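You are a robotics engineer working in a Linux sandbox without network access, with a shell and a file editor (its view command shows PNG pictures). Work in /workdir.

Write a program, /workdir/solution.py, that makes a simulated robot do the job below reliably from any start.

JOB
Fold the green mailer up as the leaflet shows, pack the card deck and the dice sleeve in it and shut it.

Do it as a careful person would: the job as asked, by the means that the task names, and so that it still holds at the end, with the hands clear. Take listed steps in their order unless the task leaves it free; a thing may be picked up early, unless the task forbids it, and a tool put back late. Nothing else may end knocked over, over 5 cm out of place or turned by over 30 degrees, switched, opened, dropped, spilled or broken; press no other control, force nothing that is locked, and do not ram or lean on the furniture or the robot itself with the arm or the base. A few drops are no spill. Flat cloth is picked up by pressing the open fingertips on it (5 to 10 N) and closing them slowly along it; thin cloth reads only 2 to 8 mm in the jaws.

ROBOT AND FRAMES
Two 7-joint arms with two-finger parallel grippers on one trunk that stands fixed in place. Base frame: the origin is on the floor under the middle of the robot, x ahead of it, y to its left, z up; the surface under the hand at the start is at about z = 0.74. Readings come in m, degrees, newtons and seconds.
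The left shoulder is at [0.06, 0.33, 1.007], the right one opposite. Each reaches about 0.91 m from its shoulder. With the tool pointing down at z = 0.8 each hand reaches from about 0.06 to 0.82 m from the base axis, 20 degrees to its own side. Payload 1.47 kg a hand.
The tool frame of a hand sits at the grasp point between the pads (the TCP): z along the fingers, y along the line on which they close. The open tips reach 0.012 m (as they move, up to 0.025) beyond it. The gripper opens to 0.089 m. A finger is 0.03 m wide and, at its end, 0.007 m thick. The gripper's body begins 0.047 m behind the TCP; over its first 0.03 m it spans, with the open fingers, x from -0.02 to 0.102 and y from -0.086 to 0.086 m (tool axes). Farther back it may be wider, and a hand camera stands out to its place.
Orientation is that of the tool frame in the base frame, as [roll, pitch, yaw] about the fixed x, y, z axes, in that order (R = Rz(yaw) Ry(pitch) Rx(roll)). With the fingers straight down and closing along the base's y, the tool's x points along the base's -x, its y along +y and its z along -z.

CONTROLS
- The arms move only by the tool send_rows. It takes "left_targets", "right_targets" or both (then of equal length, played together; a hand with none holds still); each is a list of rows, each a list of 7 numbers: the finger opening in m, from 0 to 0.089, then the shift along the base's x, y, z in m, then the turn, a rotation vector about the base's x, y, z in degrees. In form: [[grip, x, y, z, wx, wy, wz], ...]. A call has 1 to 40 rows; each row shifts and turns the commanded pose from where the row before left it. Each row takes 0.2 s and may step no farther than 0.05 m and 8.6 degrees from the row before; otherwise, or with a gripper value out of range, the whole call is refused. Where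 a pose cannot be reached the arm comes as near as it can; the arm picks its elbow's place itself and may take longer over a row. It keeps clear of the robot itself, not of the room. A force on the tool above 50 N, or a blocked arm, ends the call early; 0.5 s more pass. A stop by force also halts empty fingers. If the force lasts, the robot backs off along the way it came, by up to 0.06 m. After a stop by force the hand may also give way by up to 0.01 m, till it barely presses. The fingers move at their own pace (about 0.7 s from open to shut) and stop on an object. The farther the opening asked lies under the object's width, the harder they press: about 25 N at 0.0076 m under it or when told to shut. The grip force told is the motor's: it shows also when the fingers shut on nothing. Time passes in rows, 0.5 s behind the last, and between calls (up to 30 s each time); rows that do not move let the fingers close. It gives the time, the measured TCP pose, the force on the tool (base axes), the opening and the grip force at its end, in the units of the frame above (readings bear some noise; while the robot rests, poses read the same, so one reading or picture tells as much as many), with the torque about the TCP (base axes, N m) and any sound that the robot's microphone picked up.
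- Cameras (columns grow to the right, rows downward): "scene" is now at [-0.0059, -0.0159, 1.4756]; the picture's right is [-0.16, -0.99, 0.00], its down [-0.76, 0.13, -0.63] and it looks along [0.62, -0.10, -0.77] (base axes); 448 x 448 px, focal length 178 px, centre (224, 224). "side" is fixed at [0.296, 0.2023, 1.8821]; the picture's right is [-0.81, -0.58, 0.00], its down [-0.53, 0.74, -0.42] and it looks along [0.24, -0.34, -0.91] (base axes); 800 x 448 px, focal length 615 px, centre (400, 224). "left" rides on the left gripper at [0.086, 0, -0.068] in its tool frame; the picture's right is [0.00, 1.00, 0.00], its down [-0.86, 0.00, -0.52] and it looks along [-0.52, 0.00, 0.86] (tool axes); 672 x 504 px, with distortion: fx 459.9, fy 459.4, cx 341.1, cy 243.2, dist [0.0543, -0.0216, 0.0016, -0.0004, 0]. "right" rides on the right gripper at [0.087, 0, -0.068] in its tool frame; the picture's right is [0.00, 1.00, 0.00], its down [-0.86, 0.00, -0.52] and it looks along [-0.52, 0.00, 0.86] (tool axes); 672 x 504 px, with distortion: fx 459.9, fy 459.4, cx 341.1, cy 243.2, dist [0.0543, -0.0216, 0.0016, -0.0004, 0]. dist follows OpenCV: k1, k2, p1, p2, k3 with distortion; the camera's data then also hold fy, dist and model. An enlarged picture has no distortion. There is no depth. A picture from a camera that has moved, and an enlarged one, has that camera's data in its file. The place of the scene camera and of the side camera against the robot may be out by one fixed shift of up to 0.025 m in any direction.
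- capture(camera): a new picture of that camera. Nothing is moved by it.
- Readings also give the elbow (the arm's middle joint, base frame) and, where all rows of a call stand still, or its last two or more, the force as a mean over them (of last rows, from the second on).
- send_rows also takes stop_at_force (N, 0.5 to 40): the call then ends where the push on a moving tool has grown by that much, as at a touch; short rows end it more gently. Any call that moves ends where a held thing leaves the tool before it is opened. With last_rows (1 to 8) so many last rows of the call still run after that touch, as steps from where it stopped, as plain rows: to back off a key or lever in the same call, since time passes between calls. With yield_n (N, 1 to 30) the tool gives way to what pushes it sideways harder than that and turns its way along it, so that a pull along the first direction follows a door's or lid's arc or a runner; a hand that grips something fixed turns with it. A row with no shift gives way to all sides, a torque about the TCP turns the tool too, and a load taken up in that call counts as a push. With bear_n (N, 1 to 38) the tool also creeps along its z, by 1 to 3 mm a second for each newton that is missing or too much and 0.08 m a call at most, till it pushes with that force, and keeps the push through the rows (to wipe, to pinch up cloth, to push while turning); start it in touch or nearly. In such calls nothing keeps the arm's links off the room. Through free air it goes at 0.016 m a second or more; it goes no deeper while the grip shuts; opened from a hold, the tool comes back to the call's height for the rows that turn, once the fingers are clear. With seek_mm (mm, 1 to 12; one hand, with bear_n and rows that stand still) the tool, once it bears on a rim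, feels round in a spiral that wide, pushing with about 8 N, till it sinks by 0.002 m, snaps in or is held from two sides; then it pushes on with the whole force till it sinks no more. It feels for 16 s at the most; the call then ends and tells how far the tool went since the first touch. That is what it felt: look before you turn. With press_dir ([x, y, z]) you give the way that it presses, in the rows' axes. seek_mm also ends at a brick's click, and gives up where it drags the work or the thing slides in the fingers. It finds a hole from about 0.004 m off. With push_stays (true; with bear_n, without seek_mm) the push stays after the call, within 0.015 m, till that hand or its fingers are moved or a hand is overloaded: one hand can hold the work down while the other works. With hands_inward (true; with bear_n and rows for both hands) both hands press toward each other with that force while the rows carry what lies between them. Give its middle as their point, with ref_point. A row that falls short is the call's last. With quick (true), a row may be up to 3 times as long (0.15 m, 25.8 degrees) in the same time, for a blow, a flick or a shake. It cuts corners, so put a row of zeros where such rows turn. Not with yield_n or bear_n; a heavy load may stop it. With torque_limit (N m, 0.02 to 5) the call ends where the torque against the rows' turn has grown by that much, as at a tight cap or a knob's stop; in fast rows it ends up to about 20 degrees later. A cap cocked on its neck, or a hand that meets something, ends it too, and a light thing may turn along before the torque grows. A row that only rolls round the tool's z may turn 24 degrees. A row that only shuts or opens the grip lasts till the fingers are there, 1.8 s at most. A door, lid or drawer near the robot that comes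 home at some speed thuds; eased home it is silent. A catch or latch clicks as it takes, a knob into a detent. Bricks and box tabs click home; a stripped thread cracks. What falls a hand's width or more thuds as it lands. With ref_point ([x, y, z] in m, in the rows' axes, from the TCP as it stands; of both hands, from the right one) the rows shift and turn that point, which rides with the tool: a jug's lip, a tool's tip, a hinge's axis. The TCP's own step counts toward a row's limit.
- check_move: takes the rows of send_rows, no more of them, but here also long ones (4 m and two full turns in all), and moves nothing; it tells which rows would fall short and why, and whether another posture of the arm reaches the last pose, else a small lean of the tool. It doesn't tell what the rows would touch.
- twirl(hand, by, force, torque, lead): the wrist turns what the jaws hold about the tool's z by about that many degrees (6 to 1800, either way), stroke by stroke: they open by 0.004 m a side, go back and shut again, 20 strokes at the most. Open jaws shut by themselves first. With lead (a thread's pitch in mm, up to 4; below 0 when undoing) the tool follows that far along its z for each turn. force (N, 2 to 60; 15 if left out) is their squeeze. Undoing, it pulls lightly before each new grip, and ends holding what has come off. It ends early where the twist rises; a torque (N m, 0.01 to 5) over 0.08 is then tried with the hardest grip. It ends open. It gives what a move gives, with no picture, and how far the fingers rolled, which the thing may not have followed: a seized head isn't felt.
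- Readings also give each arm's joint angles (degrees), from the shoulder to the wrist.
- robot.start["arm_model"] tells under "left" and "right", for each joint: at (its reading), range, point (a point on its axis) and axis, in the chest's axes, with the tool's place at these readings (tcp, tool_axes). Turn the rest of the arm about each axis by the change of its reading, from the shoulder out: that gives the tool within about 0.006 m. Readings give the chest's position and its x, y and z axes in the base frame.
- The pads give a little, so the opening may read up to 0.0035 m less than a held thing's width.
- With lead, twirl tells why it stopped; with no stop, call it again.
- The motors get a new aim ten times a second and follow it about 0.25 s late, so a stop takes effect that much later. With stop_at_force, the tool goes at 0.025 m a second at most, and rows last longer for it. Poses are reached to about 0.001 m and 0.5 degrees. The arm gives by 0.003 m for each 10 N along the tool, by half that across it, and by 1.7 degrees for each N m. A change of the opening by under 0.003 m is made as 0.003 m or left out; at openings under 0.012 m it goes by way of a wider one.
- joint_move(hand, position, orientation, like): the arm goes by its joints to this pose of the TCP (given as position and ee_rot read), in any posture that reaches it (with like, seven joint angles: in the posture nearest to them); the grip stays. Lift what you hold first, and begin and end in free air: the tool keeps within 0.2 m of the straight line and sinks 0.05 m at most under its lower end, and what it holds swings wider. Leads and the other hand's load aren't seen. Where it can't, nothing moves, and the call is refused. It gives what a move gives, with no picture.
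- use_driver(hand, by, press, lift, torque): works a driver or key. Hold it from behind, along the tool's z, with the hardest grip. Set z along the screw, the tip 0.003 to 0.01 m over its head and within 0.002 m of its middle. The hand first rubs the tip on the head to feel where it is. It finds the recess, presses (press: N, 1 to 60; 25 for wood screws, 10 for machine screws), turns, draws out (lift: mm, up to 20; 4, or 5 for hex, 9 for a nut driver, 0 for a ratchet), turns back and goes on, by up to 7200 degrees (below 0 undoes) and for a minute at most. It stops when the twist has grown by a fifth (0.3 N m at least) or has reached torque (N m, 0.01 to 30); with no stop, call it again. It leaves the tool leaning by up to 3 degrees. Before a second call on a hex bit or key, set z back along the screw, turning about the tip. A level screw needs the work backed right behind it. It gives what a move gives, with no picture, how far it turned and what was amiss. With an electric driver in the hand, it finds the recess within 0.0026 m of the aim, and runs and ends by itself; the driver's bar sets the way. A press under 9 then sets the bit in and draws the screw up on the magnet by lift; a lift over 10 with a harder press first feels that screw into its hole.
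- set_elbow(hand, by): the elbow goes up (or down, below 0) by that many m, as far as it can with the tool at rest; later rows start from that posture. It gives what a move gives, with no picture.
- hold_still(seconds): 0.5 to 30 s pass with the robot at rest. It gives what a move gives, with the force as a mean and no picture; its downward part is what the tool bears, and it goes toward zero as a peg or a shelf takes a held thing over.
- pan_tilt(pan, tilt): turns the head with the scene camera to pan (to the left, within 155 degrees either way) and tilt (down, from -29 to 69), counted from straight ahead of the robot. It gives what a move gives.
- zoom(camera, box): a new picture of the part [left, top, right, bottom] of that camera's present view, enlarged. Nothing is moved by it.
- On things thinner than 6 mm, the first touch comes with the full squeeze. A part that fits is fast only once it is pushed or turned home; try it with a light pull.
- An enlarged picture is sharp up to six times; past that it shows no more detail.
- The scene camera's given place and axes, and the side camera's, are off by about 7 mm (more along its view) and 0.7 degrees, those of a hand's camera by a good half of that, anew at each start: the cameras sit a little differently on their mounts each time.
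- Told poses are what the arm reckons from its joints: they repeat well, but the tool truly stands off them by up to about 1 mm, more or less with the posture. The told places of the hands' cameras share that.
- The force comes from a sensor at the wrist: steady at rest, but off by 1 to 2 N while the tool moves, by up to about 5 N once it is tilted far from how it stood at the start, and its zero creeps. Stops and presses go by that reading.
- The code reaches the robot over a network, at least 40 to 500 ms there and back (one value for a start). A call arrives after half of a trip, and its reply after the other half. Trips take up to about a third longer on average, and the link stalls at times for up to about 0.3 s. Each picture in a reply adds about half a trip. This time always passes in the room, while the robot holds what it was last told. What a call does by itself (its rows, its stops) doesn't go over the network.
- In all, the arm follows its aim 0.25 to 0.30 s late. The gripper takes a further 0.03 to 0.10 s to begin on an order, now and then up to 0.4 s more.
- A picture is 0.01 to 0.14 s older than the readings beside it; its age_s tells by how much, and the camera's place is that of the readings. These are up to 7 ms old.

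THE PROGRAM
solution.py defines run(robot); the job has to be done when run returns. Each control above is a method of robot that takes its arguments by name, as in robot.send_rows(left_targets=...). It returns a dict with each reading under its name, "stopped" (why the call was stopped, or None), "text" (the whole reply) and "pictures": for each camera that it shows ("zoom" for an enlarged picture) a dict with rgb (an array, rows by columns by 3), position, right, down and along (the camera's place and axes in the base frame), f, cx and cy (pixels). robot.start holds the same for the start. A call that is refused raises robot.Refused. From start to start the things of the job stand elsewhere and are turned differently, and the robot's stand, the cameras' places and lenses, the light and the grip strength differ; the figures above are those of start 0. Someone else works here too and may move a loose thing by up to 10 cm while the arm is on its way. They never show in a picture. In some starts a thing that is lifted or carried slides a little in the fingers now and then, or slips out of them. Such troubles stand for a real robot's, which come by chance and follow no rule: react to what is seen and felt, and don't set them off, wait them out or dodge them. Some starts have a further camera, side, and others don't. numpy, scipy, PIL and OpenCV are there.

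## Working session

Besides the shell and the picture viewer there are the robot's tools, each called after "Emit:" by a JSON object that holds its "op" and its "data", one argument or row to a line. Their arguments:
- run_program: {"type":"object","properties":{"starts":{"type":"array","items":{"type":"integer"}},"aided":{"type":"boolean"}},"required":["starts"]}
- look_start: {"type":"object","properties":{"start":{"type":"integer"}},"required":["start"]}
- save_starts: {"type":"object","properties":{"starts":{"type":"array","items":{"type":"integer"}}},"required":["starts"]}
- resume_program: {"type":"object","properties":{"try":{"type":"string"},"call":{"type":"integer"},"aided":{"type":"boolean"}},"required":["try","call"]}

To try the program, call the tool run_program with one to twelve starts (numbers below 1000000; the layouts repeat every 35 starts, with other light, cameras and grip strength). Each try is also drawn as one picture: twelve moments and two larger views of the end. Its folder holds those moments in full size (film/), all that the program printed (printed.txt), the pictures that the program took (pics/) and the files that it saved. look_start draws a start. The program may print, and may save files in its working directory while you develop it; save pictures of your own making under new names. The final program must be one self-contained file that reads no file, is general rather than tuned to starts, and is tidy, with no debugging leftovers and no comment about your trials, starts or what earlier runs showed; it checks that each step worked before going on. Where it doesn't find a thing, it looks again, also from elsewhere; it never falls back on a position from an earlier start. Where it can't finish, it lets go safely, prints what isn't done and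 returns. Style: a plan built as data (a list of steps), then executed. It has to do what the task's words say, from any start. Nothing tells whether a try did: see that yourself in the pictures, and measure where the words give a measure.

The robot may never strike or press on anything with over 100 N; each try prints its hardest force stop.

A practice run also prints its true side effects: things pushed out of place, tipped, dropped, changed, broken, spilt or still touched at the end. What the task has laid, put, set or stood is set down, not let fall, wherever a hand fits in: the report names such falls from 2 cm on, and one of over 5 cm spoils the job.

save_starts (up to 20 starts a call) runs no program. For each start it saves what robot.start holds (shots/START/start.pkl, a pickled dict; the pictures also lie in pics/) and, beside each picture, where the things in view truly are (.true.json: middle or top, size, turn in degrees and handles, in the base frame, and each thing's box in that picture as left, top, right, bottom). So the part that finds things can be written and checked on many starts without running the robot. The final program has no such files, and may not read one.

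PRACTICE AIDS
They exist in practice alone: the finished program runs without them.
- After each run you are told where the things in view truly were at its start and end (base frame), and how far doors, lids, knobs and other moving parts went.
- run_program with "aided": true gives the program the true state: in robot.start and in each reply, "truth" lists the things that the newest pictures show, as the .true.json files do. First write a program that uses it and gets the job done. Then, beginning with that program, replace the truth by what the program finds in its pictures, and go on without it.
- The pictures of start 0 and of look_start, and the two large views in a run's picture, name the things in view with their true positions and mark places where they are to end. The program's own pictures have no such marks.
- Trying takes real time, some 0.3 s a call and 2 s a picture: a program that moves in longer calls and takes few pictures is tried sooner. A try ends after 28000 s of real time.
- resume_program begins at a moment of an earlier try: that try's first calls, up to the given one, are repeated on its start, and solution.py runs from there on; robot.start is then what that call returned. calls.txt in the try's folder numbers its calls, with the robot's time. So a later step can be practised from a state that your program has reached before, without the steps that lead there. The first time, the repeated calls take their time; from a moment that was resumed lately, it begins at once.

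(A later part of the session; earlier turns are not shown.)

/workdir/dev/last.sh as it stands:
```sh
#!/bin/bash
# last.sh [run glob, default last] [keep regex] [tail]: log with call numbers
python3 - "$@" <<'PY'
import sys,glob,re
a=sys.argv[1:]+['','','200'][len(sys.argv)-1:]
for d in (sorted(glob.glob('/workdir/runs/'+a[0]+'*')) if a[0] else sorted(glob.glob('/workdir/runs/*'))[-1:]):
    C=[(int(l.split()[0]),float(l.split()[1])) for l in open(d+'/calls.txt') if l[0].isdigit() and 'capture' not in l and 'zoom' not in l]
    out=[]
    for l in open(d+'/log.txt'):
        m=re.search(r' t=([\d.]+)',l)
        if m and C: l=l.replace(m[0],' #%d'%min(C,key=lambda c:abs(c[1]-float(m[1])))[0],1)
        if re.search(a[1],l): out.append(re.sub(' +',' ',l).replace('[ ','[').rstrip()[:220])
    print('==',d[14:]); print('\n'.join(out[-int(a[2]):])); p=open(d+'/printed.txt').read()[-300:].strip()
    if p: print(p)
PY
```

Emit:
{"op": "run_program", "data": {
  "starts": [4,12,16,11,1,17,18,19],
  "aided": true
}}

```text
start 4: the program ran to its end; ended at 1113 s after 554 calls; force stops 0; side effects: none; picture: runs/053_start4/film.png
truly, at the start (base frame, m): green mailer middle [0.574, 0.037, 0.741], turned -148.0 degrees; card deck middle [0.614, 0.297, 0.749], turned 94.0 degrees; green mailer inside top [0.576, 0.034, 0.742], turned -148.0 degrees; dice sleeve middle [0.623, -0.313, 0.751], turned 34.0 degrees; green mailer right inner wall middle [0.415, -0.063, 0.741], turned to 0.0 degrees (shut 90.0, open 0.0); green mailer right back ear middle [0.523, -0.093, 0.741], turned to 0.0 degrees (shut 90.0, open 0.0); green mailer right wall top middle [0.443, -0.045, 0.741], turned to 0.0 degrees (shut 90.0, open 0.0); green mailer right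 outer wall middle [0.471, -0.028, 0.741], turned to -0.0 degrees (shut 90.0, open 0.0); green mailer front wall middle [0.529, 0.108, 0.741], turned to 0.0 degrees (shut 90.0, open 0.0); green mailer right front ear middle [0.435, 0.048, 0.741], turned to -0.0 degrees (shut 90.0, open 0.0); green mailer right lid wing middle [0.574, -0.162, 0.741], turned to 0.0 degrees (shut 90.0, open 0.0); green mailer left front ear middle [0.625, 0.167, 0.741], turned to -0.0 degrees (shut 90.0, open 0.0); green mailer back wall middle [0.619, -0.035, 0.741], turned to -0.0 degrees (shut 90.0, open 0.0); green mailer lid middle [0.663, -0.105, 0.741], turned to -0.0 degrees (shut 90.0, open 0.0); green mailer left outer wall middle [0.677, 0.102, 0.741], turned to -0.0 degrees (shut 90.0, open 0.0); green mailer tuck flap middle [0.706, -0.173, 0.741], turned to -0.0 degrees (shut 90.0, open 0.0)
truly, at the end (base frame, m): green mailer middle [0.511, 0.004, 0.741], turned -91.0 degrees; card deck middle [0.515, 0.005, 0.751], turned -91.0 degrees; green mailer inside top [0.515, 0.004, 0.742], turned -91.0 degrees; dice sleeve middle [0.497, 0.004, 0.772], turned 88.0 degrees; green mailer right wall top middle [0.509, -0.084, 0.803], turned to 89.0 degrees (shut 90.0, open 0.0); green mailer left wall top middle [0.513, 0.093, 0.803], turned to 88.2 degrees (shut 90.0, open 0.0); green mailer right outer wall middle [0.509, -0.087, 0.772], turned to 89.6 degrees (shut 90.0, open 0.0); green mailer left outer wall middle [0.513, 0.095, 0.772], turned to 89.6 degrees (shut 90.0, open 0.0); green mailer right inner wall middle [0.509, -0.082, 0.773], turned to 91.0 degrees (shut 90.0, open 0.0); green mailer left inner wall middle [0.513, 0.09, 0.773], turned to 91.8 degrees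 (shut 90.0, open 0.0); green mailer left front ear middle [0.483, 0.094, 0.771], turned to 89.5 degrees (shut 90.0, open 0.0); green mailer right back ear middle [0.538, -0.085, 0.77], turned to 89.5 degrees (shut 90.0, open 0.0); green mailer left lid wing middle [0.513, 0.083, 0.778], turned to 99.0 degrees (shut 90.0, open 0.0); green mailer right lid wing middle [0.509, -0.073, 0.778], turned to 103.2 degrees (shut 90.0, open 0.0); green mailer right front ear middle [0.478, -0.084, 0.771], turned to 89.5 degrees (shut 90.0, open 0.0); green mailer left back ear middle [0.543, 0.092, 0.77], turned to 89.5 degrees (shut 90.0, open 0.0)
truly, parts that move: green mailer right inner wall turns from 90 (shut) to 0 (open) degrees: 0 at the start, 0 to 105.5 on the way, 91 at the end; green mailer right back ear turns from 90 (shut) to 0 (open) degrees: 0 at the start, -34.8 to 154.6 on the way, 89.5 at the end; green mailer right wall top turns from 90 (shut) to 0 (open) degrees: 0 at the start, 0 to 103.5 on the way, 89 at the end; green mailer right outer wall turns from 90 (shut) to 0 (open) degrees: -0 at the start, -0 to 90.4 on the way, 89.6 at the end; green mailer front wall turns from 90 (shut) to 0 (open) degrees: 0 at the start, 0 to 145.8 on the way, 89.2 at the end; green mailer right front ear turns from 90 (shut) to 0 (open) degrees: -0 at the start, -9.9 to 165.6 on the way, 89.5 at the end; green mailer right lid wing turns from 90 (shut) to 0 (open) degrees: 0 at the start, 0 to 172 on the way, 103.2 at the end; green mailer left front ear turns from 90 (shut) to 0 (open) degrees: -0 at the start, -9.9 to 167.1 on the way, 89.5 at the end

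start 12: the program ran to its end; ended at 984 s after 562 calls; force stops 0; side effects: none; picture: runs/053_start12/film.png
truly, at the start (base frame, m): green mailer middle [0.583, -0.095, 0.741], turned -51.0 degrees; card deck middle [0.514, 0.188, 0.749], turned -112.0 degrees; green mailer inside top [0.586, -0.093, 0.742], turned -51.0 degrees; dice sleeve middle [0.513, -0.497, 0.751], turned 154.0 degrees; green mailer left inner wall middle [0.466, 0.052, 0.741], turned to 0.0 degrees (shut 90.0, open 0.0); green mailer left wall top middle [0.486, 0.026, 0.741], turned to 0.0 degrees (shut 90.0, open 0.0); green mailer left outer wall middle [0.507, 0.0, 0.741], turned to -0.0 degrees (shut 90.0, open 0.0); green mailer left back ear middle [0.578, 0.044, 0.741], turned to 0.0 degrees (shut 90.0, open 0.0); green mailer left front ear middle [0.449, -0.059, 0.741], turned to -0.0 degrees (shut 90.0, open 0.0); green mailer left lid wing middle [0.649, 0.093, 0.741], turned to 0.0 degrees (shut 90.0, open 0.0); green mailer back wall middle [0.649, -0.042, 0.741], turned to -0.0 degrees (shut 90.0, open 0.0); green mailer front wall middle [0.518, -0.148, 0.741], turned to 0.0 degrees (shut 90.0, open 0.0); green mailer right front ear middle [0.588, -0.234, 0.741], turned to -0.0 degrees (shut 90.0, open 0.0); green mailer lid middle [0.714, 0.01, 0.741], turned to -0.0 degrees (shut 90.0, open 0.0); green mailer right outer wall middle [0.659, -0.19, 0.741], turned to -0.0 degrees (shut 90.0, open 0.0); green mailer tuck flap middle [0.777, 0.06, 0.741], turned to -0.0 degrees (shut 90.0, open 0.0)
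truly, at the end (base frame, m): green mailer middle [0.514, 0.004, 0.741], turned -90.0 degrees; card deck middle [0.514, 0.003, 0.751], turned 91.0 degrees; green mailer inside top [0.518, 0.004, 0.742], turned -90.0 degrees; dice sleeve middle [0.499, 0.004, 0.772], turned -88.0 degrees; green mailer left wall top middle [0.513, 0.093, 0.803], turned to 89.5 degrees (shut 90.0, open 0.0); green mailer right wall top middle [0.514, -0.085, 0.803], turned to 89.4 degrees (shut 90.0, open 0.0); green mailer left outer wall middle [0.513, 0.095, 0.772], turned to 89.6 degrees (shut 90.0, open 0.0); green mailer right outer wall middle [0.514, -0.087, 0.772], turned to 89.6 degrees (shut 90.0, open 0.0); green mailer left inner wall middle [0.513, 0.09, 0.773], turned to 90.5 degrees (shut 90.0, open 0.0); green mailer right inner wall middle [0.514, -0.082, 0.773], turned to 90.6 degrees (shut 90.0, open 0.0); green mailer left lid wing middle [0.513, 0.083, 0.778], turned to 98.2 degrees (shut 90.0, open 0.0); green mailer left front ear middle [0.483, 0.093, 0.771], turned to 89.5 degrees (shut 90.0, open 0.0); green mailer right front ear middle [0.484, -0.084, 0.771], turned to 89.6 degrees (shut 90.0, open 0.0); green mailer left back ear middle [0.543, 0.093, 0.77], turned to 89.5 degrees (shut 90.0, open 0.0); green mailer right lid wing middle [0.514, -0.073, 0.778], turned to 103.2 degrees (shut 90.0, open 0.0); green mailer right back ear middle [0.543, -0.084, 0.77], turned to 89.5 degrees (shut 90.0, open 0.0)
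truly, parts that move: green mailer left inner wall turns from 90 (shut) to 0 (open) degrees: 0 at the start, 0 to 106.2 on the way, 90.5 at the end; green mailer left wall top turns from 90 (shut) to 0 (open) degrees: 0 at the start, 0 to 103.7 on the way, 89.5 at the end; green mailer left outer wall turns from 90 (shut) to 0 (open) degrees: -0 at the start, -0 to 90.4 on the way, 89.6 at the end; green mailer left back ear turns from 90 (shut) to 0 (open) degrees: 0 at the start, -1.2 to 153.5 on the way, 89.5 at the end; green mailer left front ear turns from 90 (shut) to 0 (open) degrees: -0 at the start, -9.6 to 166.9 on the way, 89.5 at the end; green mailer left lid wing turns from 90 (shut) to 0 (open) degrees: 0 at the start, 0 to 172 on the way, 98.2 at the end; green mailer back wall turns from 90 (shut) to 0 (open) degrees: -0 at the start, -0.7 to 145.2 on the way, 91 at the end; green mailer front wall turns from 90 (shut) to 0 (open) degrees: 0 at the start, 0 to 145.7 on the way, 89.4 at the end

start 16: the program ran to its end; ended at 1284 s after 602 calls; force stops 0; side effects: none; picture: runs/053_start16/film.png
truly, at the start (base frame, m): green mailer middle [0.539, -0.043, 0.741], turned -111.0 degrees; card deck middle [0.637, 0.353, 0.749], turned 168.0 degrees; green mailer inside top [0.543, -0.045, 0.742], turned -111.0 degrees; dice sleeve middle [0.576, -0.44, 0.751], turned 151.0 degrees; green mailer left inner wall middle [0.608, 0.132, 0.741], turned to 0.0 degrees (shut 90.0, open 0.0); green mailer left wall top middle [0.596, 0.101, 0.741], turned to 0.0 degrees (shut 90.0, open 0.0); green mailer right inner wall middle [0.47, -0.219, 0.741], turned to 0.0 degrees (shut 90.0, open 0.0); green mailer right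 back ear middle [0.575, -0.178, 0.741], turned to 0.0 degrees (shut 90.0, open 0.0); green mailer right wall top middle [0.482, -0.188, 0.741], turned to 0.0 degrees (shut 90.0, open 0.0); green mailer left outer wall middle [0.584, 0.07, 0.741], turned to -0.0 degrees (shut 90.0, open 0.0); green mailer right lid wing middle [0.657, -0.204, 0.741], turned to 0.0 degrees (shut 90.0, open 0.0); green mailer right outer wall middle [0.494, -0.157, 0.741], turned to -0.0 degrees (shut 90.0, open 0.0); green mailer left front ear middle [0.503, 0.091, 0.741], turned to -0.0 degrees (shut 90.0, open 0.0); green mailer left back ear middle [0.657, 0.03, 0.741], turned to 0.0 degrees (shut 90.0, open 0.0); green mailer right front ear middle [0.421, -0.117, 0.741], turned to -0.0 degrees (shut 90.0, open 0.0); green mailer back wall middle [0.618, -0.074, 0.741], turned to -0.0 degrees (shut 90.0, open 0.0)
truly, at the end (base frame, m): green mailer middle [0.486, 0.009, 0.741], turned -86.0 degrees; card deck middle [0.488, 0.014, 0.751], turned 94.0 degrees; green mailer inside top [0.49, 0.01, 0.742], turned -86.0 degrees; dice sleeve middle [0.473, -0.014, 0.772], turned -84.0 degrees; green mailer right wall top middle [0.492, -0.079, 0.803], turned to 89.5 degrees (shut 90.0, open 0.0); green mailer left wall top middle [0.48, 0.098, 0.803], turned to 88.4 degrees (shut 90.0, open 0.0); green mailer right lid wing middle [0.49, -0.072, 0.782], turned to 91.5 degrees (shut 90.0, open 0.0); green mailer right outer wall middle [0.492, -0.081, 0.772], turned to 89.6 degrees (shut 90.0, open 0.0); green mailer left outer wall middle [0.48, 0.1, 0.772], turned to 89.6 degrees (shut 90.0, open 0.0); green mailer left lid wing middle [0.479, 0.088, 0.782], turned to 99.1 degrees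 (shut 90.0, open 0.0); green mailer right front ear middle [0.462, -0.081, 0.771], turned to 89.5 degrees (shut 90.0, open 0.0); green mailer right inner wall middle [0.492, -0.077, 0.773], turned to 90.7 degrees (shut 90.0, open 0.0); green mailer left back ear middle [0.509, 0.1, 0.77], turned to 89.5 degrees (shut 90.0, open 0.0); green mailer left inner wall middle [0.48, 0.095, 0.773], turned to 91.3 degrees (shut 90.0, open 0.0); green mailer right back ear middle [0.521, -0.077, 0.77], turned to 89.5 degrees (shut 90.0, open 0.0); green mailer left front ear middle [0.45, 0.096, 0.771], turned to 89.5 degrees (shut 90.0, open 0.0)
truly, parts that move: green mailer left inner wall turns from 90 (shut) to 0 (open) degrees: 0 at the start, 0 to 95 on the way, 91.3 at the end; green mailer left wall top turns from 90 (shut) to 0 (open) degrees: 0 at the start, 0 to 103.4 on the way, 88.4 at the end; green mailer right inner wall turns from 90 (shut) to 0 (open) degrees: 0 at the start, 0 to 106.3 on the way, 90.7 at the end; green mailer right back ear turns from 90 (shut) to 0 (open) degrees: 0 at the start, -34.9 to 154.3 on the way, 89.5 at the end; green mailer right wall top turns from 90 (shut) to 0 (open) degrees: 0 at the start, 0 to 103.7 on the way, 89.5 at the end; green mailer left outer wall turns from 90 (shut) to 0 (open) degrees: -0 at the start, -0 to 90.4 on the way, 89.6 at the end; green mailer right lid wing turns from 90 (shut) to 0 (open) degrees: 0 at the start, 0 to 172 on the way, 91.5 at the end; green mailer right outer wall turns from 90 (shut) to 0 (open) degrees: -0 at the start, -0 to 90.4 on the way, 89.6 at the end

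start 11: the program ran to its end; ended at 996 s after 559 calls; force stops 0; side effects: none; picture: runs/053_start11/film.png
truly, at the start (base frame, m): green mailer middle [0.416, -0.086, 0.741], turned -73.0 degrees; card deck middle [0.527, 0.232, 0.749], turned -32.0 degrees; green mailer inside top [0.42, -0.085, 0.742], turned -73.0 degrees; dice sleeve middle [0.403, -0.35, 0.751], turned 155.0 degrees; green mailer right inner wall middle [0.472, -0.266, 0.741], turned to 0.0 degrees (shut 90.0, open 0.0); green mailer right wall top middle [0.462, -0.234, 0.741], turned to 0.0 degrees (shut 90.0, open 0.0); green mailer right outer wall middle [0.452, -0.202, 0.741], turned to -0.0 degrees (shut 90.0, open 0.0); green mailer right front ear middle [0.37, -0.217, 0.741], turned to -0.0 degrees (shut 90.0, open 0.0); green mailer right back ear middle [0.528, -0.168, 0.741], turned to 0.0 degrees (shut 90.0, open 0.0); green mailer left wall top middle [0.37, 0.063, 0.741], turned to 0.0 degrees (shut 90.0, open 0.0); green mailer left outer wall middle [0.38, 0.031, 0.741], turned to -0.0 degrees (shut 90.0, open 0.0); green mailer left inner wall middle [0.361, 0.094, 0.741], turned to 0.0 degrees (shut 90.0, open 0.0); green mailer left back ear middle [0.462, 0.046, 0.741], turned to 0.0 degrees (shut 90.0, open 0.0); green mailer front wall middle [0.336, -0.111, 0.741], turned to 0.0 degrees (shut 90.0, open 0.0); green mailer left front ear middle [0.304, -0.003, 0.741], turned to -0.0 degrees (shut 90.0, open 0.0); green mailer right lid wing middle [0.609, -0.137, 0.741], turned to 0.0 degrees (shut 90.0, open 0.0)
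truly, at the end (base frame, m): green mailer middle [0.517, 0.004, 0.741], turned -93.0 degrees; green mailer inside top [0.521, 0.003, 0.742], turned -93.0 degrees; dice sleeve middle [0.506, 0.004, 0.772], turned -93.0 degrees; green mailer right wall top middle [0.513, -0.085, 0.803], turned to 90.1 degrees (shut 90.0, open 0.0); green mailer left wall top middle [0.521, 0.092, 0.803], turned to 88.4 degrees (shut 90.0, open 0.0); green mailer right outer wall middle [0.513, -0.087, 0.772], turned to 89.6 degrees (shut 90.0, open 0.0); green mailer left outer wall middle [0.521, 0.095, 0.772], turned to 89.6 degrees (shut 90.0, open 0.0); green mailer right inner wall middle [0.513, -0.083, 0.773], turned to 90.0 degrees (shut 90.0, open 0.0); green mailer left inner wall middle [0.521, 0.09, 0.773], turned to 91.6 degrees (shut 90.0, open 0.0); green mailer left front ear middle [0.491, 0.094, 0.771], turned to 89.5 degrees (shut 90.0, open 0.0); green mailer right back ear middle [0.542, -0.086, 0.77], turned to 89.5 degrees (shut 90.0, open 0.0); green mailer left lid wing middle [0.521, 0.083, 0.778], turned to 98.2 degrees (shut 90.0, open 0.0); green mailer right lid wing middle [0.513, -0.073, 0.778], turned to 103.2 degrees (shut 90.0, open 0.0); green mailer right front ear middle [0.482, -0.083, 0.771], turned to 89.5 degrees (shut 90.0, open 0.0); green mailer left back ear middle [0.551, 0.091, 0.77], turned to 89.5 degrees (shut 90.0, open 0.0); green mailer lid middle [0.517, 0.004, 0.801], turned to 91.0 degrees (shut 90.0, open 0.0)
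truly, parts that move: green mailer right inner wall turns from 90 (shut) to 0 (open) degrees: 0 at the start, 0 to 106.5 on the way, 90 at the end; green mailer right wall top turns from 90 (shut) to 0 (open) degrees: 0 at the start, 0 to 103.7 on the way, 90.1 at the end; green mailer right outer wall turns from 90 (shut) to 0 (open) degrees: -0 at the start, -0 to 90.4 on the way, 89.6 at the end; green mailer right front ear turns from 90 (shut) to 0 (open) degrees: -0 at the start, -9.6 to 166.1 on the way, 89.5 at the end; green mailer right back ear turns from 90 (shut) to 0 (open) degrees: 0 at the start, -35.1 to 154.9 on the way, 89.5 at the end; green mailer left wall top turns from 90 (shut) to 0 (open) degrees: 0 at the start, 0 to 103.9 on the way, 88.4 at the end; green mailer left outer wall turns from 90 (shut) to 0 (open) degrees: -0 at the start, -0 to 90.4 on the way, 89.6 at the end; green mailer left inner wall turns from 90 (shut) to 0 (open) degrees: 0 at the start, 0 to 105.9 on the way, 91.6 at the end

start 1: the program ran to its end; ended at 1099 s after 531 calls; force stops 0; side effects: none; picture: runs/053_start1/film.png
truly, at the start (base frame, m): green mailer middle [0.491, -0.029, 0.741], turned -106.0 degrees; card deck middle [0.426, 0.34, 0.749], turned -95.0 degrees; green mailer inside top [0.495, -0.03, 0.742], turned -106.0 degrees; dice sleeve middle [0.444, -0.426, 0.751], turned 46.0 degrees; green mailer left front ear middle [0.442, 0.101, 0.741], turned to -0.0 degrees (shut 90.0, open 0.0); green mailer right inner wall middle [0.44, -0.21, 0.741], turned to 0.0 degrees (shut 90.0, open 0.0); green mailer left wall top middle [0.534, 0.12, 0.741], turned to 0.0 degrees (shut 90.0, open 0.0); green mailer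 left outer wall middle [0.525, 0.088, 0.741], turned to -0.0 degrees (shut 90.0, open 0.0); green mailer right wall top middle [0.449, -0.178, 0.741], turned to 0.0 degrees (shut 90.0, open 0.0); green mailer left inner wall middle [0.543, 0.152, 0.741], turned to 0.0 degrees (shut 90.0, open 0.0); green mailer right outer wall middle [0.458, -0.146, 0.741], turned to -0.0 degrees (shut 90.0, open 0.0); green mailer right back ear middle [0.54, -0.159, 0.741], turned to 0.0 degrees (shut 90.0, open 0.0); green mailer front wall middle [0.41, -0.006, 0.741], turned to 0.0 degrees (shut 90.0, open 0.0); green mailer left back ear middle [0.601, 0.056, 0.741], turned to 0.0 degrees (shut 90.0, open 0.0); green mailer right lid wing middle [0.625, -0.177, 0.741], turned to 0.0 degrees (shut 90.0, open 0.0); green mailer right front ear middle [0.381, -0.114, 0.741], turned to -0.0 degrees (shut 90.0, open 0.0)
truly, at the end (base frame, m): green mailer middle [0.513, 0.005, 0.741], turned -90.0 degrees; card deck middle [0.512, 0.005, 0.751], turned 91.0 degrees; green mailer inside top [0.517, 0.005, 0.742], turned -90.0 degrees; dice sleeve middle [0.499, 0.006, 0.772], turned 90.0 degrees; green mailer right wall top middle [0.513, -0.084, 0.803], turned to 89.0 degrees (shut 90.0, open 0.0); green mailer left wall top middle [0.514, 0.093, 0.803], turned to 87.5 degrees (shut 90.0, open 0.0); green mailer right outer wall middle [0.513, -0.086, 0.772], turned to 89.6 degrees (shut 90.0, open 0.0); green mailer left outer wall middle [0.514, 0.096, 0.772], turned to 89.6 degrees (shut 90.0, open 0.0); green mailer right inner wall middle [0.513, -0.082, 0.773], turned to 91.0 degrees (shut 90.0, open 0.0); green mailer left inner wall middle [0.514, 0.091, 0.773], turned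 to 92.4 degrees (shut 90.0, open 0.0); green mailer left lid wing middle [0.514, 0.083, 0.778], turned to 99.4 degrees (shut 90.0, open 0.0); green mailer left front ear middle [0.483, 0.093, 0.771], turned to 89.5 degrees (shut 90.0, open 0.0); green mailer right front ear middle [0.483, -0.084, 0.771], turned to 89.7 degrees (shut 90.0, open 0.0); green mailer right lid wing middle [0.513, -0.073, 0.778], turned to 103.2 degrees (shut 90.0, open 0.0); green mailer right back ear middle [0.542, -0.084, 0.77], turned to 89.5 degrees (shut 90.0, open 0.0); green mailer left back ear middle [0.543, 0.093, 0.77], turned to 89.5 degrees (shut 90.0, open 0.0)
truly, parts that move: green mailer left front ear turns from 90 (shut) to 0 (open) degrees: -0 at the start, -9.9 to 167 on the way, 89.5 at the end; green mailer right inner wall turns from 90 (shut) to 0 (open) degrees: 0 at the start, 0 to 105.1 on the way, 91 at the end; green mailer left wall top turns from 90 (shut) to 0 (open) degrees: 0 at the start, 0 to 103.7 on the way, 87.5 at the end; green mailer left outer wall turns from 90 (shut) to 0 (open) degrees: -0 at the start, -0 to 90.4 on the way, 89.6 at the end; green mailer right wall top turns from 90 (shut) to 0 (open) degrees: 0 at the start, 0 to 103.4 on the way, 89 at the end; green mailer left inner wall turns from 90 (shut) to 0 (open) degrees: 0 at the start, 0 to 93.4 on the way, 92.4 at the end; green mailer right outer wall turns from 90 (shut) to 0 (open) degrees: -0 at the start, -0.2 to 90.4 on the way, 89.6 at the end; green mailer right back ear turns from 90 (shut) to 0 (open) degrees: 0 at the start, -34.4 to 153.3 on the way, 89.5 at the end

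start 17: the program ran to its end; ended at 1131 s after 568 calls; force stops 0; side effects: none; picture: runs/053_start17/film.png
truly, at the start (base frame, m): green mailer middle [0.474, -0.071, 0.741], turned -90.0 degrees; card deck middle [0.562, 0.214, 0.749], turned 42.0 degrees; green mailer inside top [0.478, -0.071, 0.742], turned -90.0 degrees; dice sleeve middle [0.578, -0.377, 0.751], turned 0.0 degrees; green mailer left inner wall middle [0.475, 0.117, 0.741], turned to 0.0 degrees (shut 90.0, open 0.0); green mailer left wall top middle [0.475, 0.084, 0.741], turned to 0.0 degrees (shut 90.0, open 0.0); green mailer left outer wall middle [0.475, 0.051, 0.741], turned to -0.0 degrees (shut 90.0, open 0.0); green mailer left front ear middle [0.392, 0.041, 0.741], turned to -0.0 degrees (shut 90.0, open 0.0); green mailer left back ear middle [0.557, 0.041, 0.741], turned to 0.0 degrees (shut 90.0, open 0.0); green mailer right front ear middle [0.391, -0.182, 0.741], turned to -0.0 degrees (shut 90.0, open 0.0); green mailer right wall top middle [0.473, -0.226, 0.741], turned to 0.0 degrees (shut 90.0, open 0.0); green mailer right outer wall middle [0.473, -0.193, 0.741], turned to -0.0 degrees (shut 90.0, open 0.0); green mailer right inner wall middle [0.473, -0.259, 0.741], turned to 0.0 degrees (shut 90.0, open 0.0); green mailer front wall middle [0.39, -0.071, 0.741], turned to 0.0 degrees (shut 90.0, open 0.0); green mailer right back ear middle [0.556, -0.183, 0.741], turned to 0.0 degrees (shut 90.0, open 0.0); green mailer left lid wing middle [0.643, 0.034, 0.741], turned to 0.0 degrees (shut 90.0, open 0.0)
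truly, at the end (base frame, m): green mailer middle [0.513, 0.004, 0.741], turned -91.0 degrees; card deck middle [0.512, 0.004, 0.751], turned -91.0 degrees; green mailer inside top [0.517, 0.004, 0.742], turned -91.0 degrees; dice sleeve middle [0.499, 0.005, 0.772], turned 90.0 degrees; green mailer left wall top middle [0.514, 0.093, 0.803], turned to 88.2 degrees (shut 90.0, open 0.0); green mailer right wall top middle [0.512, -0.084, 0.803], turned to 88.5 degrees (shut 90.0, open 0.0); green mailer left outer wall middle [0.514, 0.095, 0.772], turned to 89.6 degrees (shut 90.0, open 0.0); green mailer right outer wall middle [0.512, -0.087, 0.772], turned to 89.6 degrees (shut 90.0, open 0.0); green mailer left inner wall middle [0.514, 0.09, 0.773], turned to 91.8 degrees (shut 90.0, open 0.0); green mailer left lid wing middle [0.514, 0.083, 0.778], turned to 98.8 degrees (shut 90.0, open 0.0); green mailer left front ear middle [0.484, 0.093, 0.771], turned to 89.5 degrees (shut 90.0, open 0.0); green mailer left back ear middle [0.543, 0.093, 0.77], turned to 89.5 degrees (shut 90.0, open 0.0); green mailer right inner wall middle [0.512, -0.082, 0.773], turned to 91.5 degrees (shut 90.0, open 0.0); green mailer right front ear middle [0.481, -0.084, 0.771], turned to 89.5 degrees (shut 90.0, open 0.0); green mailer right lid wing middle [0.512, -0.073, 0.778], turned to 103.2 degrees (shut 90.0, open 0.0); green mailer lid middle [0.513, 0.004, 0.801], turned to 91.1 degrees (shut 90.0, open 0.0)
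truly, parts that move: green mailer left inner wall turns from 90 (shut) to 0 (open) degrees: 0 at the start, 0 to 106.5 on the way, 91.8 at the end; green mailer left wall top turns from 90 (shut) to 0 (open) degrees: 0 at the start, 0 to 103.8 on the way, 88.2 at the end; green mailer left outer wall turns from 90 (shut) to 0 (open) degrees: -0 at the start, -0 to 90.4 on the way, 89.6 at the end; green mailer left front ear turns from 90 (shut) to 0 (open) degrees: -0 at the start, -9.5 to 168.5 on the way, 89.5 at the end; green mailer left back ear turns from 90 (shut) to 0 (open) degrees: 0 at the start, -1.2 to 153.7 on the way, 89.5 at the end; green mailer right front ear turns from 90 (shut) to 0 (open) degrees: -0 at the start, -9.6 to 164.6 on the way, 89.5 at the end; green mailer right wall top turns from 90 (shut) to 0 (open) degrees: 0 at the start, 0 to 103.4 on the way, 88.5 at the end; green mailer right outer wall turns from 90 (shut) to 0 (open) degrees: -0 at the start, -0 to 90.4 on the way, 89.6 at the end

start 18: the program ran to its end; ended at 1040 s after 576 calls; force stops 0; side effects: none; picture: runs/053_start18/film.png
truly, at the start (base frame, m): green mailer middle [0.534, -0.023, 0.741], turned -63.0 degrees; card deck middle [0.525, 0.252, 0.749], turned 59.0 degrees; green mailer inside top [0.538, -0.021, 0.742], turned -63.0 degrees; dice sleeve middle [0.524, -0.344, 0.751], turned 30.0 degrees; green mailer right front ear middle [0.512, -0.161, 0.741], turned to -0.0 degrees (shut 90.0, open 0.0); green mailer right wall top middle [0.606, -0.161, 0.741], turned to 0.0 degrees (shut 90.0, open 0.0); green mailer right inner wall middle [0.621, -0.19, 0.741], turned to 0.0 degrees (shut 90.0, open 0.0);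 green mailer right outer wall middle [0.59, -0.131, 0.741], turned to -0.0 degrees (shut 90.0, open 0.0); green mailer front wall middle [0.46, -0.062, 0.741], turned to 0.0 degrees (shut 90.0, open 0.0); green mailer right back ear middle [0.659, -0.084, 0.741], turned to 0.0 degrees (shut 90.0, open 0.0); green mailer left inner wall middle [0.448, 0.144, 0.741], turned to 0.0 degrees (shut 90.0, open 0.0); green mailer left wall top middle [0.463, 0.115, 0.741], turned to 0.0 degrees (shut 90.0, open 0.0); green mailer left outer wall middle [0.478, 0.085, 0.741], turned to -0.0 degrees (shut 90.0, open 0.0); green mailer back wall middle [0.609, 0.016, 0.741], turned to -0.0 degrees (shut 90.0, open 0.0); green mailer left front ear middle [0.409, 0.038, 0.741], turned to -0.0 degrees (shut 90.0, open 0.0); green mailer left back ear middle [0.556, 0.114, 0.741], turned to 0.0 degrees (shut 90.0, open 0.0)
truly, at the end (base frame, m): green mailer middle [0.511, 0.002, 0.741], turned -91.0 degrees; card deck middle [0.512, 0.002, 0.751], turned -90.0 degrees; green mailer inside top [0.515, 0.002, 0.742], turned -91.0 degrees; green mailer right wall top middle [0.51, -0.087, 0.803], turned to 88.5 degrees (shut 90.0, open 0.0); green mailer left wall top middle [0.512, 0.091, 0.803], turned to 87.8 degrees (shut 90.0, open 0.0); green mailer right outer wall middle [0.51, -0.089, 0.772], turned to 89.6 degrees (shut 90.0, open 0.0); green mailer left outer wall middle [0.512, 0.093, 0.772], turned to 89.6 degrees (shut 90.0, open 0.0); green mailer right inner wall middle [0.51, -0.084, 0.773], turned to 91.5 degrees (shut 90.0, open 0.0); green mailer left inner wall middle [0.512, 0.088, 0.773], turned to 92.1 degrees (shut 90.0, open 0.0); green mailer left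 lid wing middle [0.511, 0.081, 0.778], turned to 98.4 degrees (shut 90.0, open 0.0); green mailer right front ear middle [0.48, -0.086, 0.771], turned to 89.5 degrees (shut 90.0, open 0.0); green mailer right back ear middle [0.539, -0.087, 0.77], turned to 89.5 degrees (shut 90.0, open 0.0); green mailer right lid wing middle [0.51, -0.075, 0.778], turned to 103.2 degrees (shut 90.0, open 0.0); green mailer left front ear middle [0.481, 0.091, 0.771], turned to 89.5 degrees (shut 90.0, open 0.0); green mailer left back ear middle [0.541, 0.09, 0.77], turned to 89.5 degrees (shut 90.0, open 0.0); green mailer lid middle [0.511, 0.002, 0.801], turned to 91.2 degrees (shut 90.0, open 0.0)
truly, parts that move: green mailer right front ear turns from 90 (shut) to 0 (open) degrees: -0 at the start, -10.2 to 166.6 on the way, 89.5 at the end; green mailer right wall top turns from 90 (shut) to 0 (open) degrees: 0 at the start, 0 to 103.5 on the way, 88.5 at the end; green mailer right inner wall turns from 90 (shut) to 0 (open) degrees: 0 at the start, 0 to 94.3 on the way, 91.5 at the end; green mailer right outer wall turns from 90 (shut) to 0 (open) degrees: -0 at the start, -0 to 90.4 on the way, 89.6 at the end; green mailer front wall turns from 90 (shut) to 0 (open) degrees: 0 at the start, 0 to 146 on the way, 89.3 at the end; green mailer right back ear turns from 90 (shut) to 0 (open) degrees: 0 at the start, -34.7 to 153.7 on the way, 89.5 at the end; green mailer left inner wall turns from 90 (shut) to 0 (open) degrees: 0 at the start, 0 to 93.8 on the way, 92.1 at the end; green mailer left wall top turns from 90 (shut) to 0 (open) degrees: 0 at the start, 0 to 103.7 on the way, 87.8 at the end

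start 19: the program ran to its end; ended at 1006 s after 529 calls; force stops 0; side effects: none; picture: runs/053_start19/film.png
truly, at the start (base frame, m): green mailer middle [0.501, -0.046, 0.741], turned -59.0 degrees; card deck middle [0.59, 0.251, 0.749], turned 152.0 degrees; green mailer inside top [0.505, -0.044, 0.742], turned -59.0 degrees; dice sleeve middle [0.446, -0.452, 0.751], turned -35.0 degrees; green mailer right front ear middle [0.488, -0.184, 0.741], turned to -0.0 degrees (shut 90.0, open 0.0); green mailer left inner wall middle [0.405, 0.116, 0.741], turned to 0.0 degrees (shut 90.0, open 0.0); green mailer left wall top middle [0.421, 0.088, 0.741], turned to 0.0 degrees (shut 90.0, open 0.0); green mailer right inner wall middle [0.598, -0.207, 0.741], turned to 0.0 degrees (shut 90.0, open 0.0); green mailer left outer wall middle [0.439, 0.059, 0.741], turned to -0.0 degrees (shut 90.0, open 0.0); green mailer right wall top middle [0.581, -0.179, 0.741], turned to 0.0 degrees (shut 90.0, open 0.0); green mailer left back ear middle [0.515, 0.093, 0.741], turned to 0.0 degrees (shut 90.0, open 0.0); green mailer right outer wall middle [0.564, -0.15, 0.741], turned to -0.0 degrees (shut 90.0, open 0.0); green mailer left lid wing middle [0.592, 0.132, 0.741], turned to 0.0 degrees (shut 90.0, open 0.0); green mailer left front ear middle [0.373, 0.008, 0.741], turned to -0.0 degrees (shut 90.0, open 0.0); green mailer front wall middle [0.429, -0.089, 0.741], turned to 0.0 degrees (shut 90.0, open 0.0); green mailer back wall middle [0.574, -0.002, 0.741], turned to -0.0 degrees (shut 90.0, open 0.0)
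truly, at the end (base frame, m): green mailer middle [0.512, 0.003, 0.741], turned -90.0 degrees; card deck middle [0.515, 0.004, 0.751], turned 90.0 degrees; green mailer inside top [0.516, 0.003, 0.742], turned -90.0 degrees; dice sleeve middle [0.498, 0.004, 0.772], turned 90.0 degrees; green mailer left wall top middle [0.512, 0.092, 0.803], turned to 89.6 degrees (shut 90.0, open 0.0); green mailer right wall top middle [0.512, -0.086, 0.803], turned to 89.2 degrees (shut 90.0, open 0.0); green mailer left outer wall middle [0.512, 0.094, 0.772], turned to 89.6 degrees (shut 90.0, open 0.0); green mailer right outer wall middle [0.512, -0.088, 0.772], turned to 89.6 degrees (shut 90.0, open 0.0); green mailer left inner wall middle [0.512, 0.089, 0.773], turned to 90.4 degrees (shut 90.0, open 0.0); green mailer left lid wing middle [0.512, 0.082, 0.778], turned to 98.5 degrees (shut 90.0, open 0.0); green mailer right inner wall middle [0.512, -0.083, 0.773], turned to 90.8 degrees (shut 90.0, open 0.0); green mailer left front ear middle [0.482, 0.092, 0.771], turned to 89.5 degrees (shut 90.0, open 0.0); green mailer left back ear middle [0.542, 0.092, 0.77], turned to 89.5 degrees (shut 90.0, open 0.0); green mailer right front ear middle [0.481, -0.085, 0.771], turned to 89.5 degrees (shut 90.0, open 0.0); green mailer right lid wing middle [0.512, -0.074, 0.778], turned to 103.2 degrees (shut 90.0, open 0.0); green mailer right back ear middle [0.541, -0.086, 0.77], turned to 89.5 degrees (shut 90.0, open 0.0)
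truly, parts that move: green mailer right front ear turns from 90 (shut) to 0 (open) degrees: -0 at the start, -10.1 to 165.3 on the way, 89.5 at the end; green mailer left inner wall turns from 90 (shut) to 0 (open) degrees: 0 at the start, 0 to 106.2 on the way, 90.4 at the end; green mailer left wall top turns from 90 (shut) to 0 (open) degrees: 0 at the start, 0 to 103.7 on the way, 89.6 at the end; green mailer right inner wall turns from 90 (shut) to 0 (open) degrees: 0 at the start, 0 to 106.2 on the way, 90.8 at the end; green mailer left outer wall turns from 90 (shut) to 0 (open) degrees: -0 at the start, -0 to 90.4 on the way, 89.6 at the end; green mailer right wall top turns from 90 (shut) to 0 (open) degrees: 0 at the start, 0 to 103.5 on the way, 89.2 at the end; green mailer left back ear turns from 90 (shut) to 0 (open) degrees: 0 at the start, -1.2 to 154.8 on the way, 89.5 at the end; green mailer right outer wall turns from 90 (shut) to 0 (open) degrees: -0 at the start, -0 to 90.4 on the way, 89.6 at the end
```

```bash
cd /workdir; dev/last.sh 053 'Could|Not done|folded, packed|look.*(tu=|li=9|li=8|li=7)|MOVED|margin' 8 | cut -c1-150
```

```text
== 053_start1
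 look fold_flaps:1314 v64 q=0.96 err=-1.7,0.6,0.4 fr=91/91 ba=91/90 tu=74/73
 look v66 q=0.96 err=-0.8,-0.2,-0.1 fr=91/91 ba=89/90 tu=74/73 wL=98/100 wR=102/104
 look v69 q=0.99 err=-0.5,-0.4,0.0 fr=89/89 ba=91/91 li=93/91
 look v71 q=0.99 err=-0.6,-0.3,0.0 fr=90/89 ba=91/91 li=91/91
The mailer is folded, packed and shut.
== 053_start11
 look fold_flaps:1314 v71 q=0.95 err=0.5,0.8,-0.7 fr=90/90 ba=91/90 tu=74/72
 look v73 q=0.99 err=1.0,-0.0,-0.9 fr=90/90 ba=89/90 tu=72/72 wL=98/98 wR=102/104
 look v76 q=0.98 err=0.9,-0.3,-0.3 fr=90/89 ba=90/91 li=93/91
 look v78 q=0.98 err=0.9,-0.2,-0.3 fr=90/89 ba=91/91 li=91/91
The mailer is folded, packed and shut.
== 053_start12
 look fold_flaps:1314 v67 q=0.98 err=-0.3,0.2,0.8 fr=89/89 ba=90/90 tu=74/71
 look v69 q=0.98 err=-0.8,-0.1,0.5 fr=89/89 ba=89/90 tu=70/71 wL=98/98 wR=102/104
 look v72 q=0.98 err=-0.9,0.1,0.5 fr=90/89 ba=90/91 li=93/91
 look v74 q=0.99 err=-0.9,0.1,0.6 fr=90/89 ba=90/91 li=91/91
The mailer is folded, packed and shut.
== 053_start16
Could not put the card deck aside: the card deck slipped out
 look fold_flaps:1314 v69 q=0.98 err=0.3,0.8,-0.4 fr=91/90 ba=91/90 tu=74/74
 look v71 q=0.97 err=0.2,-0.1,-0.2 fr=90/90 ba=89/90 tu=74/74 wL=98/99 wR=102/104
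 MOVED dice sleeve [0.496, -0.027, 0.772] [0.483, -0.027, 0.772] -86.0 22
 look v74 q=0.95 err=-0.0,0.6,-0.6 fr=88/90 ba=90/91 li=72/69
Could not press the lid home: a crease stands at 62 degrees
 look v80 q=0.99 err=0.5,0.5,-0.5 fr=90/90 ba=91/91 li=89/87
The mailer is folded, packed and shut.
== 053_start17
 MOVED card deck [0.562, 0.214, 0.749] [0.6, 0.183, 0.749] 43.0 0
 MOVED card deck [0.6, 0.183, 0.749] [0.637, 0.154, 0.749] 42.0 0
Could not put the card deck aside: the left hand shut to 48.6 mm and missed its hold
 look fold_flaps:1314 v70 q=0.96 err=-0.3,-0.1,0.6 fr=91/90 ba=91/90 tu=74/72
 look v72 q=0.98 err=-0.6,-0.2,0.2 fr=91/90 ba=89/90 tu=72/72 wL=98/99 wR=102/104
 look v75 q=0.96 err=-0.8,0.0,0.3 fr=90/89 ba=90/91 li=93/91
 look v77 q=0.99 err=-0.9,-0.0,0.2 fr=90/89 ba=90/91 li=91/91
The mailer is folded, packed and shut.
== 053_start18
 MOVED card deck [0.525, 0.252, 0.749] [0.533, 0.309, 0.749] 57.0 0
 MOVED card deck [0.533, 0.309, 0.749] [0.539, 0.346, 0.749] 55.0 0
Could not put the card deck aside: the left hand shut to 48.9 mm and missed its hold
 look fold_flaps:1314 v71 q=0.96 err=0.3,0.1,0.8 fr=89/90 ba=90/90 tu=70/72
 look v73 q=0.96 err=-0.2,-0.2,0.2 fr=90/90 ba=88/90 tu=72/72 wL=98/98 wR=102/104
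 look v76 q=0.97 err=-0.2,0.0,0.7 fr=90/89 ba=90/91 li=93/91
 look v78 q=0.98 err=-0.3,0.1,0.7 fr=90/89 ba=90/91 li=91/91
The mailer is folded, packed and shut.
== 053_start19
 look fold_flaps:1314 v63 q=0.97 err=-0.3,-0.4,0.7 fr=90/90 ba=91/90 tu=72/73
 look v65 q=0.99 err=-0.3,-0.1,-0.3 fr=91/90 ba=89/90 tu=72/73 wL=98/99 wR=104/104
 look v68 q=0.98 err=0.3,0.1,-0.2 fr=90/89 ba=90/91 li=92/91
 look v70 q=0.98 err=0.2,0.1,-0.2 fr=90/89 ba=90/91 li=91/91
The mailer is folded, packed and shut.
== 053_start4
 look fold_flaps:1314 v66 q=0.95 err=1.5,0.2,1.0 fr=90/90 ba=90/90 tu=74/74
 look v68 q=0.98 err=1.3,0.6,0.4 fr=90/90 ba=89/90 tu=74/74 wL=98/99 wR=102/104
 look v71 q=0.98 err=0.9,0.4,-0.3 fr=90/89 ba=91/91 li=93/91
 look v73 q=0.97 err=0.9,0.3,-0.3 fr=90/89 ba=91/91 li=91/91
The mailer is folded, packed and shut.
```

```bash
cd /workdir && dev/last.sh 053_start16 '.' 2000 | awk '/STEP 13/{f=1} f' | cut -c1-190
```

```text
STEP 13 fold_flaps call=476
 item dice in_tray:1178 v66 True s=2.74 q=1.00 err=0.6,0.1,-0.3
 item dice in_tray:1178 v66 True s=2.74 q=1.00 err=0.6,0.1,-0.3
swing:390<hold_front<fold_flaps:1304 #479 |l e=0,0,1 F=1,0,0 g=32.4 dbox=-0,-0,0,0
hold_front<fold_flaps:1304 #481 |l e=0,0,0 F=1,0,0 g=32.4 dbox=-0,-0,0,0
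pinch:647<hold_front<fold_flaps:1304 #482 |l e=0,0,0 F=1,0,0 g=16.4 dbox=-0,-0,0,0
pinch:647<hold_front<fold_flaps:1304 #483 |l e=0,0,0 F=1,0,0 g=8.4 dbox=-0,-0,0,0
pinch:648<hold_front<fold_flaps:1304 #484 |l e=0,0,0 F=1,0,0 g=2.0 dbox=-0,-0,0,0
glide:670<hold_front<fold_flaps:1304 #485 |l e=0,0,0 F=0,0,2 g=2.0 dbox=-0,-0,0,0
swing:390<squeeze_wing<fold_flaps:1305 #488 |r e=0,0,0 F=0,-1,2 g=0.0 dbox=-1,-0,0,0
squeeze_wing<fold_flaps:1305 #489 |r e=0,0,0 F=0,-1,1 g=0.0 dbox=-1,-0,0,0
squeeze_wing<fold_flaps:1305 #490 |r e=0,-1,0 F=1,-2,1 g=0.0 dbox=-1,-0,0,-1 wR=75
squeeze_wing<fold_flaps:1305 #491 |r e=0,-1,0 F=0,-2,1 g=34.0 dbox=-1,-0,0,0 wR=75
squeeze_wing<fold_flaps:1305 #492 |r e=0,-1,0 F=0,-2,2 g=30.8 dbox=-0,-0,0,0 wR=124
squeeze_wing<fold_flaps:1305 #493 |r e=0,-1,0 F=0,-4,3 g=5.6 dbox=-0,1,0,0 wR=172
pinch:648<squeeze_wing<fold_flaps:1305 #494 |r e=0,-1,0 F=0,-4,3 g=5.6 dbox=-0,1,0,0 wR=172
let_go<fold_flaps:1306 #495 |l e=0,0,0 F=0,0,0 g=28.0 dbox=-0,2,0,-1 wR=172
let_go<fold_flaps:1306 #496 |l e=-1,1,-1 F=1,0,0 g=28.0 dbox=1,2,0,-1 wR=172
fold_flaps:1307 #497 |l e=-1,1,0 F=1,0,0 g=28.0 dbox=1,2,0,-1 wR=172
 look fold_flaps:1308 v68 q=0.87 err=1.9,1.1,1.1 fr=87/90 ba=88/90
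 item dice in_tray:1178 v68 True s=2.70 q=1.00 err=0.2,-0.4,-0.3
fold_tuck<fold_flaps:1313 #505 |l e=0,0,1 F=0,0,0 g=0.0 dbox=-2,-1,0,-1 wR=172
fold_tuck<fold_flaps:1313 #506 |l e=0,0,2 F=2,1,3 g=0.0 dbox=-2,-1,0,-1 wR=172 tu=77
fold_tuck<fold_flaps:1313 #507 |l e=0,0,0 F=0,0,2 g=37.2 dbox=-2,-1,0,-1 wR=172 tu=82
fold_tuck<fold_flaps:1313 #508 |l e=0,0,1 F=0,1,2 g=32.8 dbox=-2,-0,0,-1 wR=172 tu=126
fold_tuck<fold_flaps:1313 #509 |l e=0,0,1 F=0,0,2 g=28.0 dbox=-1,-0,0,-2 wR=172 tu=136
fold_tuck<fold_flaps:1313 #510 |l e=0,0,0 F=1,0,0 g=34.0 dbox=-1,-0,0,-2 wR=172 tu=74
 look fold_flaps:1314 v69 q=0.98 err=0.3,0.8,-0.4 fr=91/90 ba=91/90 tu=74/74
swing:390<squeeze_wing<fold_flaps:1316 #517 |l e=0,0,0 F=1,0,1 g=0.0 dbox=-0,-1,0,0 wR=172 tu=74
squeeze_wing<fold_flaps:1316 #518 |l e=-1,0,0 F=1,0,0 g=0.0 dbox=-0,-1,0,0 wR=172 tu=74
squeeze_wing<fold_flaps:1316 #519 |l e=0,0,0 F=1,1,-1 g=0.0 dbox=-2,-2,0,1 wR=172 wL=73
squeeze_wing<fold_flaps:1316 #520 |l e=0,1,0 F=1,1,-1 g=34.0 dbox=-2,-2,0,1 wR=172 wL=74
squeeze_wing<fold_flaps:1316 #521 |l e=0,0,0 F=1,1,0 g=30.8 dbox=-2,-2,0,1 wR=172 wL=123
squeeze_wing<fold_flaps:1316 #522 |l e=0,0,0 F=0,2,0 g=6.0 dbox=-0,-1,0,0 INdice=32,-14,31,-7,5 wL=172 wR=172
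pinch:648<squeeze_wing<fold_flaps:1316 #523 |l e=0,0,0 F=0,1,0 g=6.0 dbox=-0,-1,0,0 wL=172 wR=172
release_wing<fold_flaps:1318 #524 |l e=0,0,0 F=0,1,0 g=32.0 dbox=-1,-1,0,0 wL=137 wR=172
release_wing<fold_flaps:1318 #525 |l e=0,1,0 F=0,0,0 g=32.0 dbox=-0,-1,0,0 wR=172 wL=99 tu=74
release_wing<fold_flaps:1318 #526 |r e=-1,-1,-1 F=0,-1,2 g=32.4 dbox=-0,0,0,0 wR=134 wL=99 tu=74
release_wing<fold_flaps:1318 #527 |r e=-1,-1,0 F=0,-1,2 g=32.4 dbox=-0,0,0,0 wL=99 wR=104
 look v71 q=0.97 err=0.2,-0.1,-0.2 fr=90/90 ba=89/90 tu=74/74 wL=98/99 wR=102/104
STEP 14 shut_lid call=535
swing<shut_lid:1347 #538 |r e=-1,0,-1 F=0,0,1 g=50.0 dbox=-0,0,0,0 wR=104 tu=74 wL=99
shut_lid:1349 #540 |r e=-1,0,0 F=0,0,1 g=50.0 dbox=-0,0,0,0 wR=104 tu=74 wL=99
shut_lid:1350 #541 |r e=1,0,7 F=-3,-1,12 g=51.2 dbox=-0,0,0,0 wR=104 tu=74 wL=99
swing<shut_lid:1353 #544 |l e=0,0,0 F=0,0,0 g=43.6 dbox=-0,0,0,0 tu=74 wR=104 wL=99
shut_lid:1354 #545 |l e=1,0,1 F=1,0,0 g=43.6 dbox=-0,0,0,0 tu=74 wR=104 wL=99
shut_lid:1355 #546 |l e=1,0,0 F=1,1,1 g=44.0 dbox=-0,0,0,0 tu=106 wR=104 wL=99
shut_lid:1356 #547 |l e=0,0,1 F=1,1,2 g=28.4 dbox=-0,0,0,0 tu=113 wR=104 wL=99
shut_lid:1357 #548 |l e=0,-1,0 F=0,0,2 g=46.0 dbox=-0,0,0,0 INdice=33,-14,31,-2,22 tu=113 li=71 wR=102 wL=99
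shut_lid:1358 #549 |l e=0,0,-1 F=1,1,1 g=71.6 dbox=-0,0,0,0 tu=104 wR=102 li=69 wL=99
shut_lid:1359 #551 |l e=10,-1,12 F=10,2,14 g=76.0 dbox=-1,0,0,1 li=72 tu=103 wR=101 wL=99
 MOVED dice sleeve [0.496, -0.027, 0.772] [0.483, -0.027, 0.772] -86.0 22
shut_lid:1361 #553 |r e=0,0,0 F=0,-1,1 g=50.0 dbox=-17,0,0,6 INcard=-3,2,10,0,0 INdice=29,-14,31,0,22 li=72 tu=108 wR=100 wL=99
shut_lid:1362 #554 |r e=0,0,0 F=0,-1,1 g=50.0 dbox=-17,0,0,6 li=72 tu=108 wL=99 wR=100
shut_lid:1363 #555 |l e=4,-1,6 F=0,0,2 g=72.4 dbox=-16,0,0,6 li=69 tu=104 wL=99 wR=100
shut_lid:1364 #556 |l e=4,-1,6 F=0,0,0 g=71.6 dbox=-16,0,0,6 li=69 tu=104 wL=99 wR=100
 look v74 q=0.95 err=-0.0,0.6,-0.6 fr=88/90 ba=90/91 li=72/69
STEP 15 press_lid call=564
swing<press_lid:1377 #568 |l e=0,0,0 F=1,0,0 g=0.0 dbox=0,-1,0,1 tu=104 li=69 wR=100 wL=99
press_lid:1378 #569 |l e=0,0,-1 F=1,0,0 g=0.0 dbox=0,-1,0,1 tu=104 li=69 wL=99 wR=100
press_lid:1379 #570 |l e=2,-1,37 F=0,0,4 g=0.0 dbox=-1,0,0,1 tu=102 li=72 wR=100 wL=99 !! stopped in row 10 (left hand): the force on the tool changed by as much as was asked; the commanded 
press_lid:1381 #572 |l e=2,-1,19 F=-6,7,32 g=0.0 dbox=-3,1,0,1 li=75 tu=101 wR=98 wL=99
press_lid:1382 #573 |l e=-1,2,-2 F=0,0,-1 g=0.0 dbox=-8,4,0,1 tu=105 li=61 wR=98 wL=99
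 look v76 q=0.99 err=1.2,-0.3,-0.5 fr=88/90 ba=89/90 li=62/61
Could not press the lid home: a crease stands at 62 degrees
 look v78 q=0.97 err=0.7,-0.3,-0.5 fr=88/90 ba=89/90 li=62/61
STEP 15 press_lid call=585
swing<press_lid:1377 #589 |l e=0,0,1 F=1,0,0 g=0.0 dbox=-1,0,0,0 tu=105 li=61 wL=99 wR=98
press_lid:1378 #590 |l e=0,0,0 F=1,0,0 g=0.0 dbox=-1,0,0,0 tu=103 li=70 wL=99 wR=98
press_lid:1379 #591 |l e=2,-1,35 F=-1,1,4 g=0.0 dbox=-3,1,0,0 tu=101 li=75 wR=98 wL=99 !! stopped in row 11 (left hand): the force on the tool changed by as much as was asked; the commanded 
press_lid:1381 #593 |l e=-1,1,-1 F=0,0,1 g=0.0 dbox=-3,1,0,0 INdice=22,-15,31,2,0 li=87 wL=99
press_lid:1382 #594 |l e=-1,1,-2 F=0,0,0 g=0.0 dbox=-3,1,0,0 li=87 wL=99
 look v80 q=0.99 err=0.5,0.5,-0.5 fr=90/90 ba=91/91 li=89/87
The mailer is folded, packed and shut.
```

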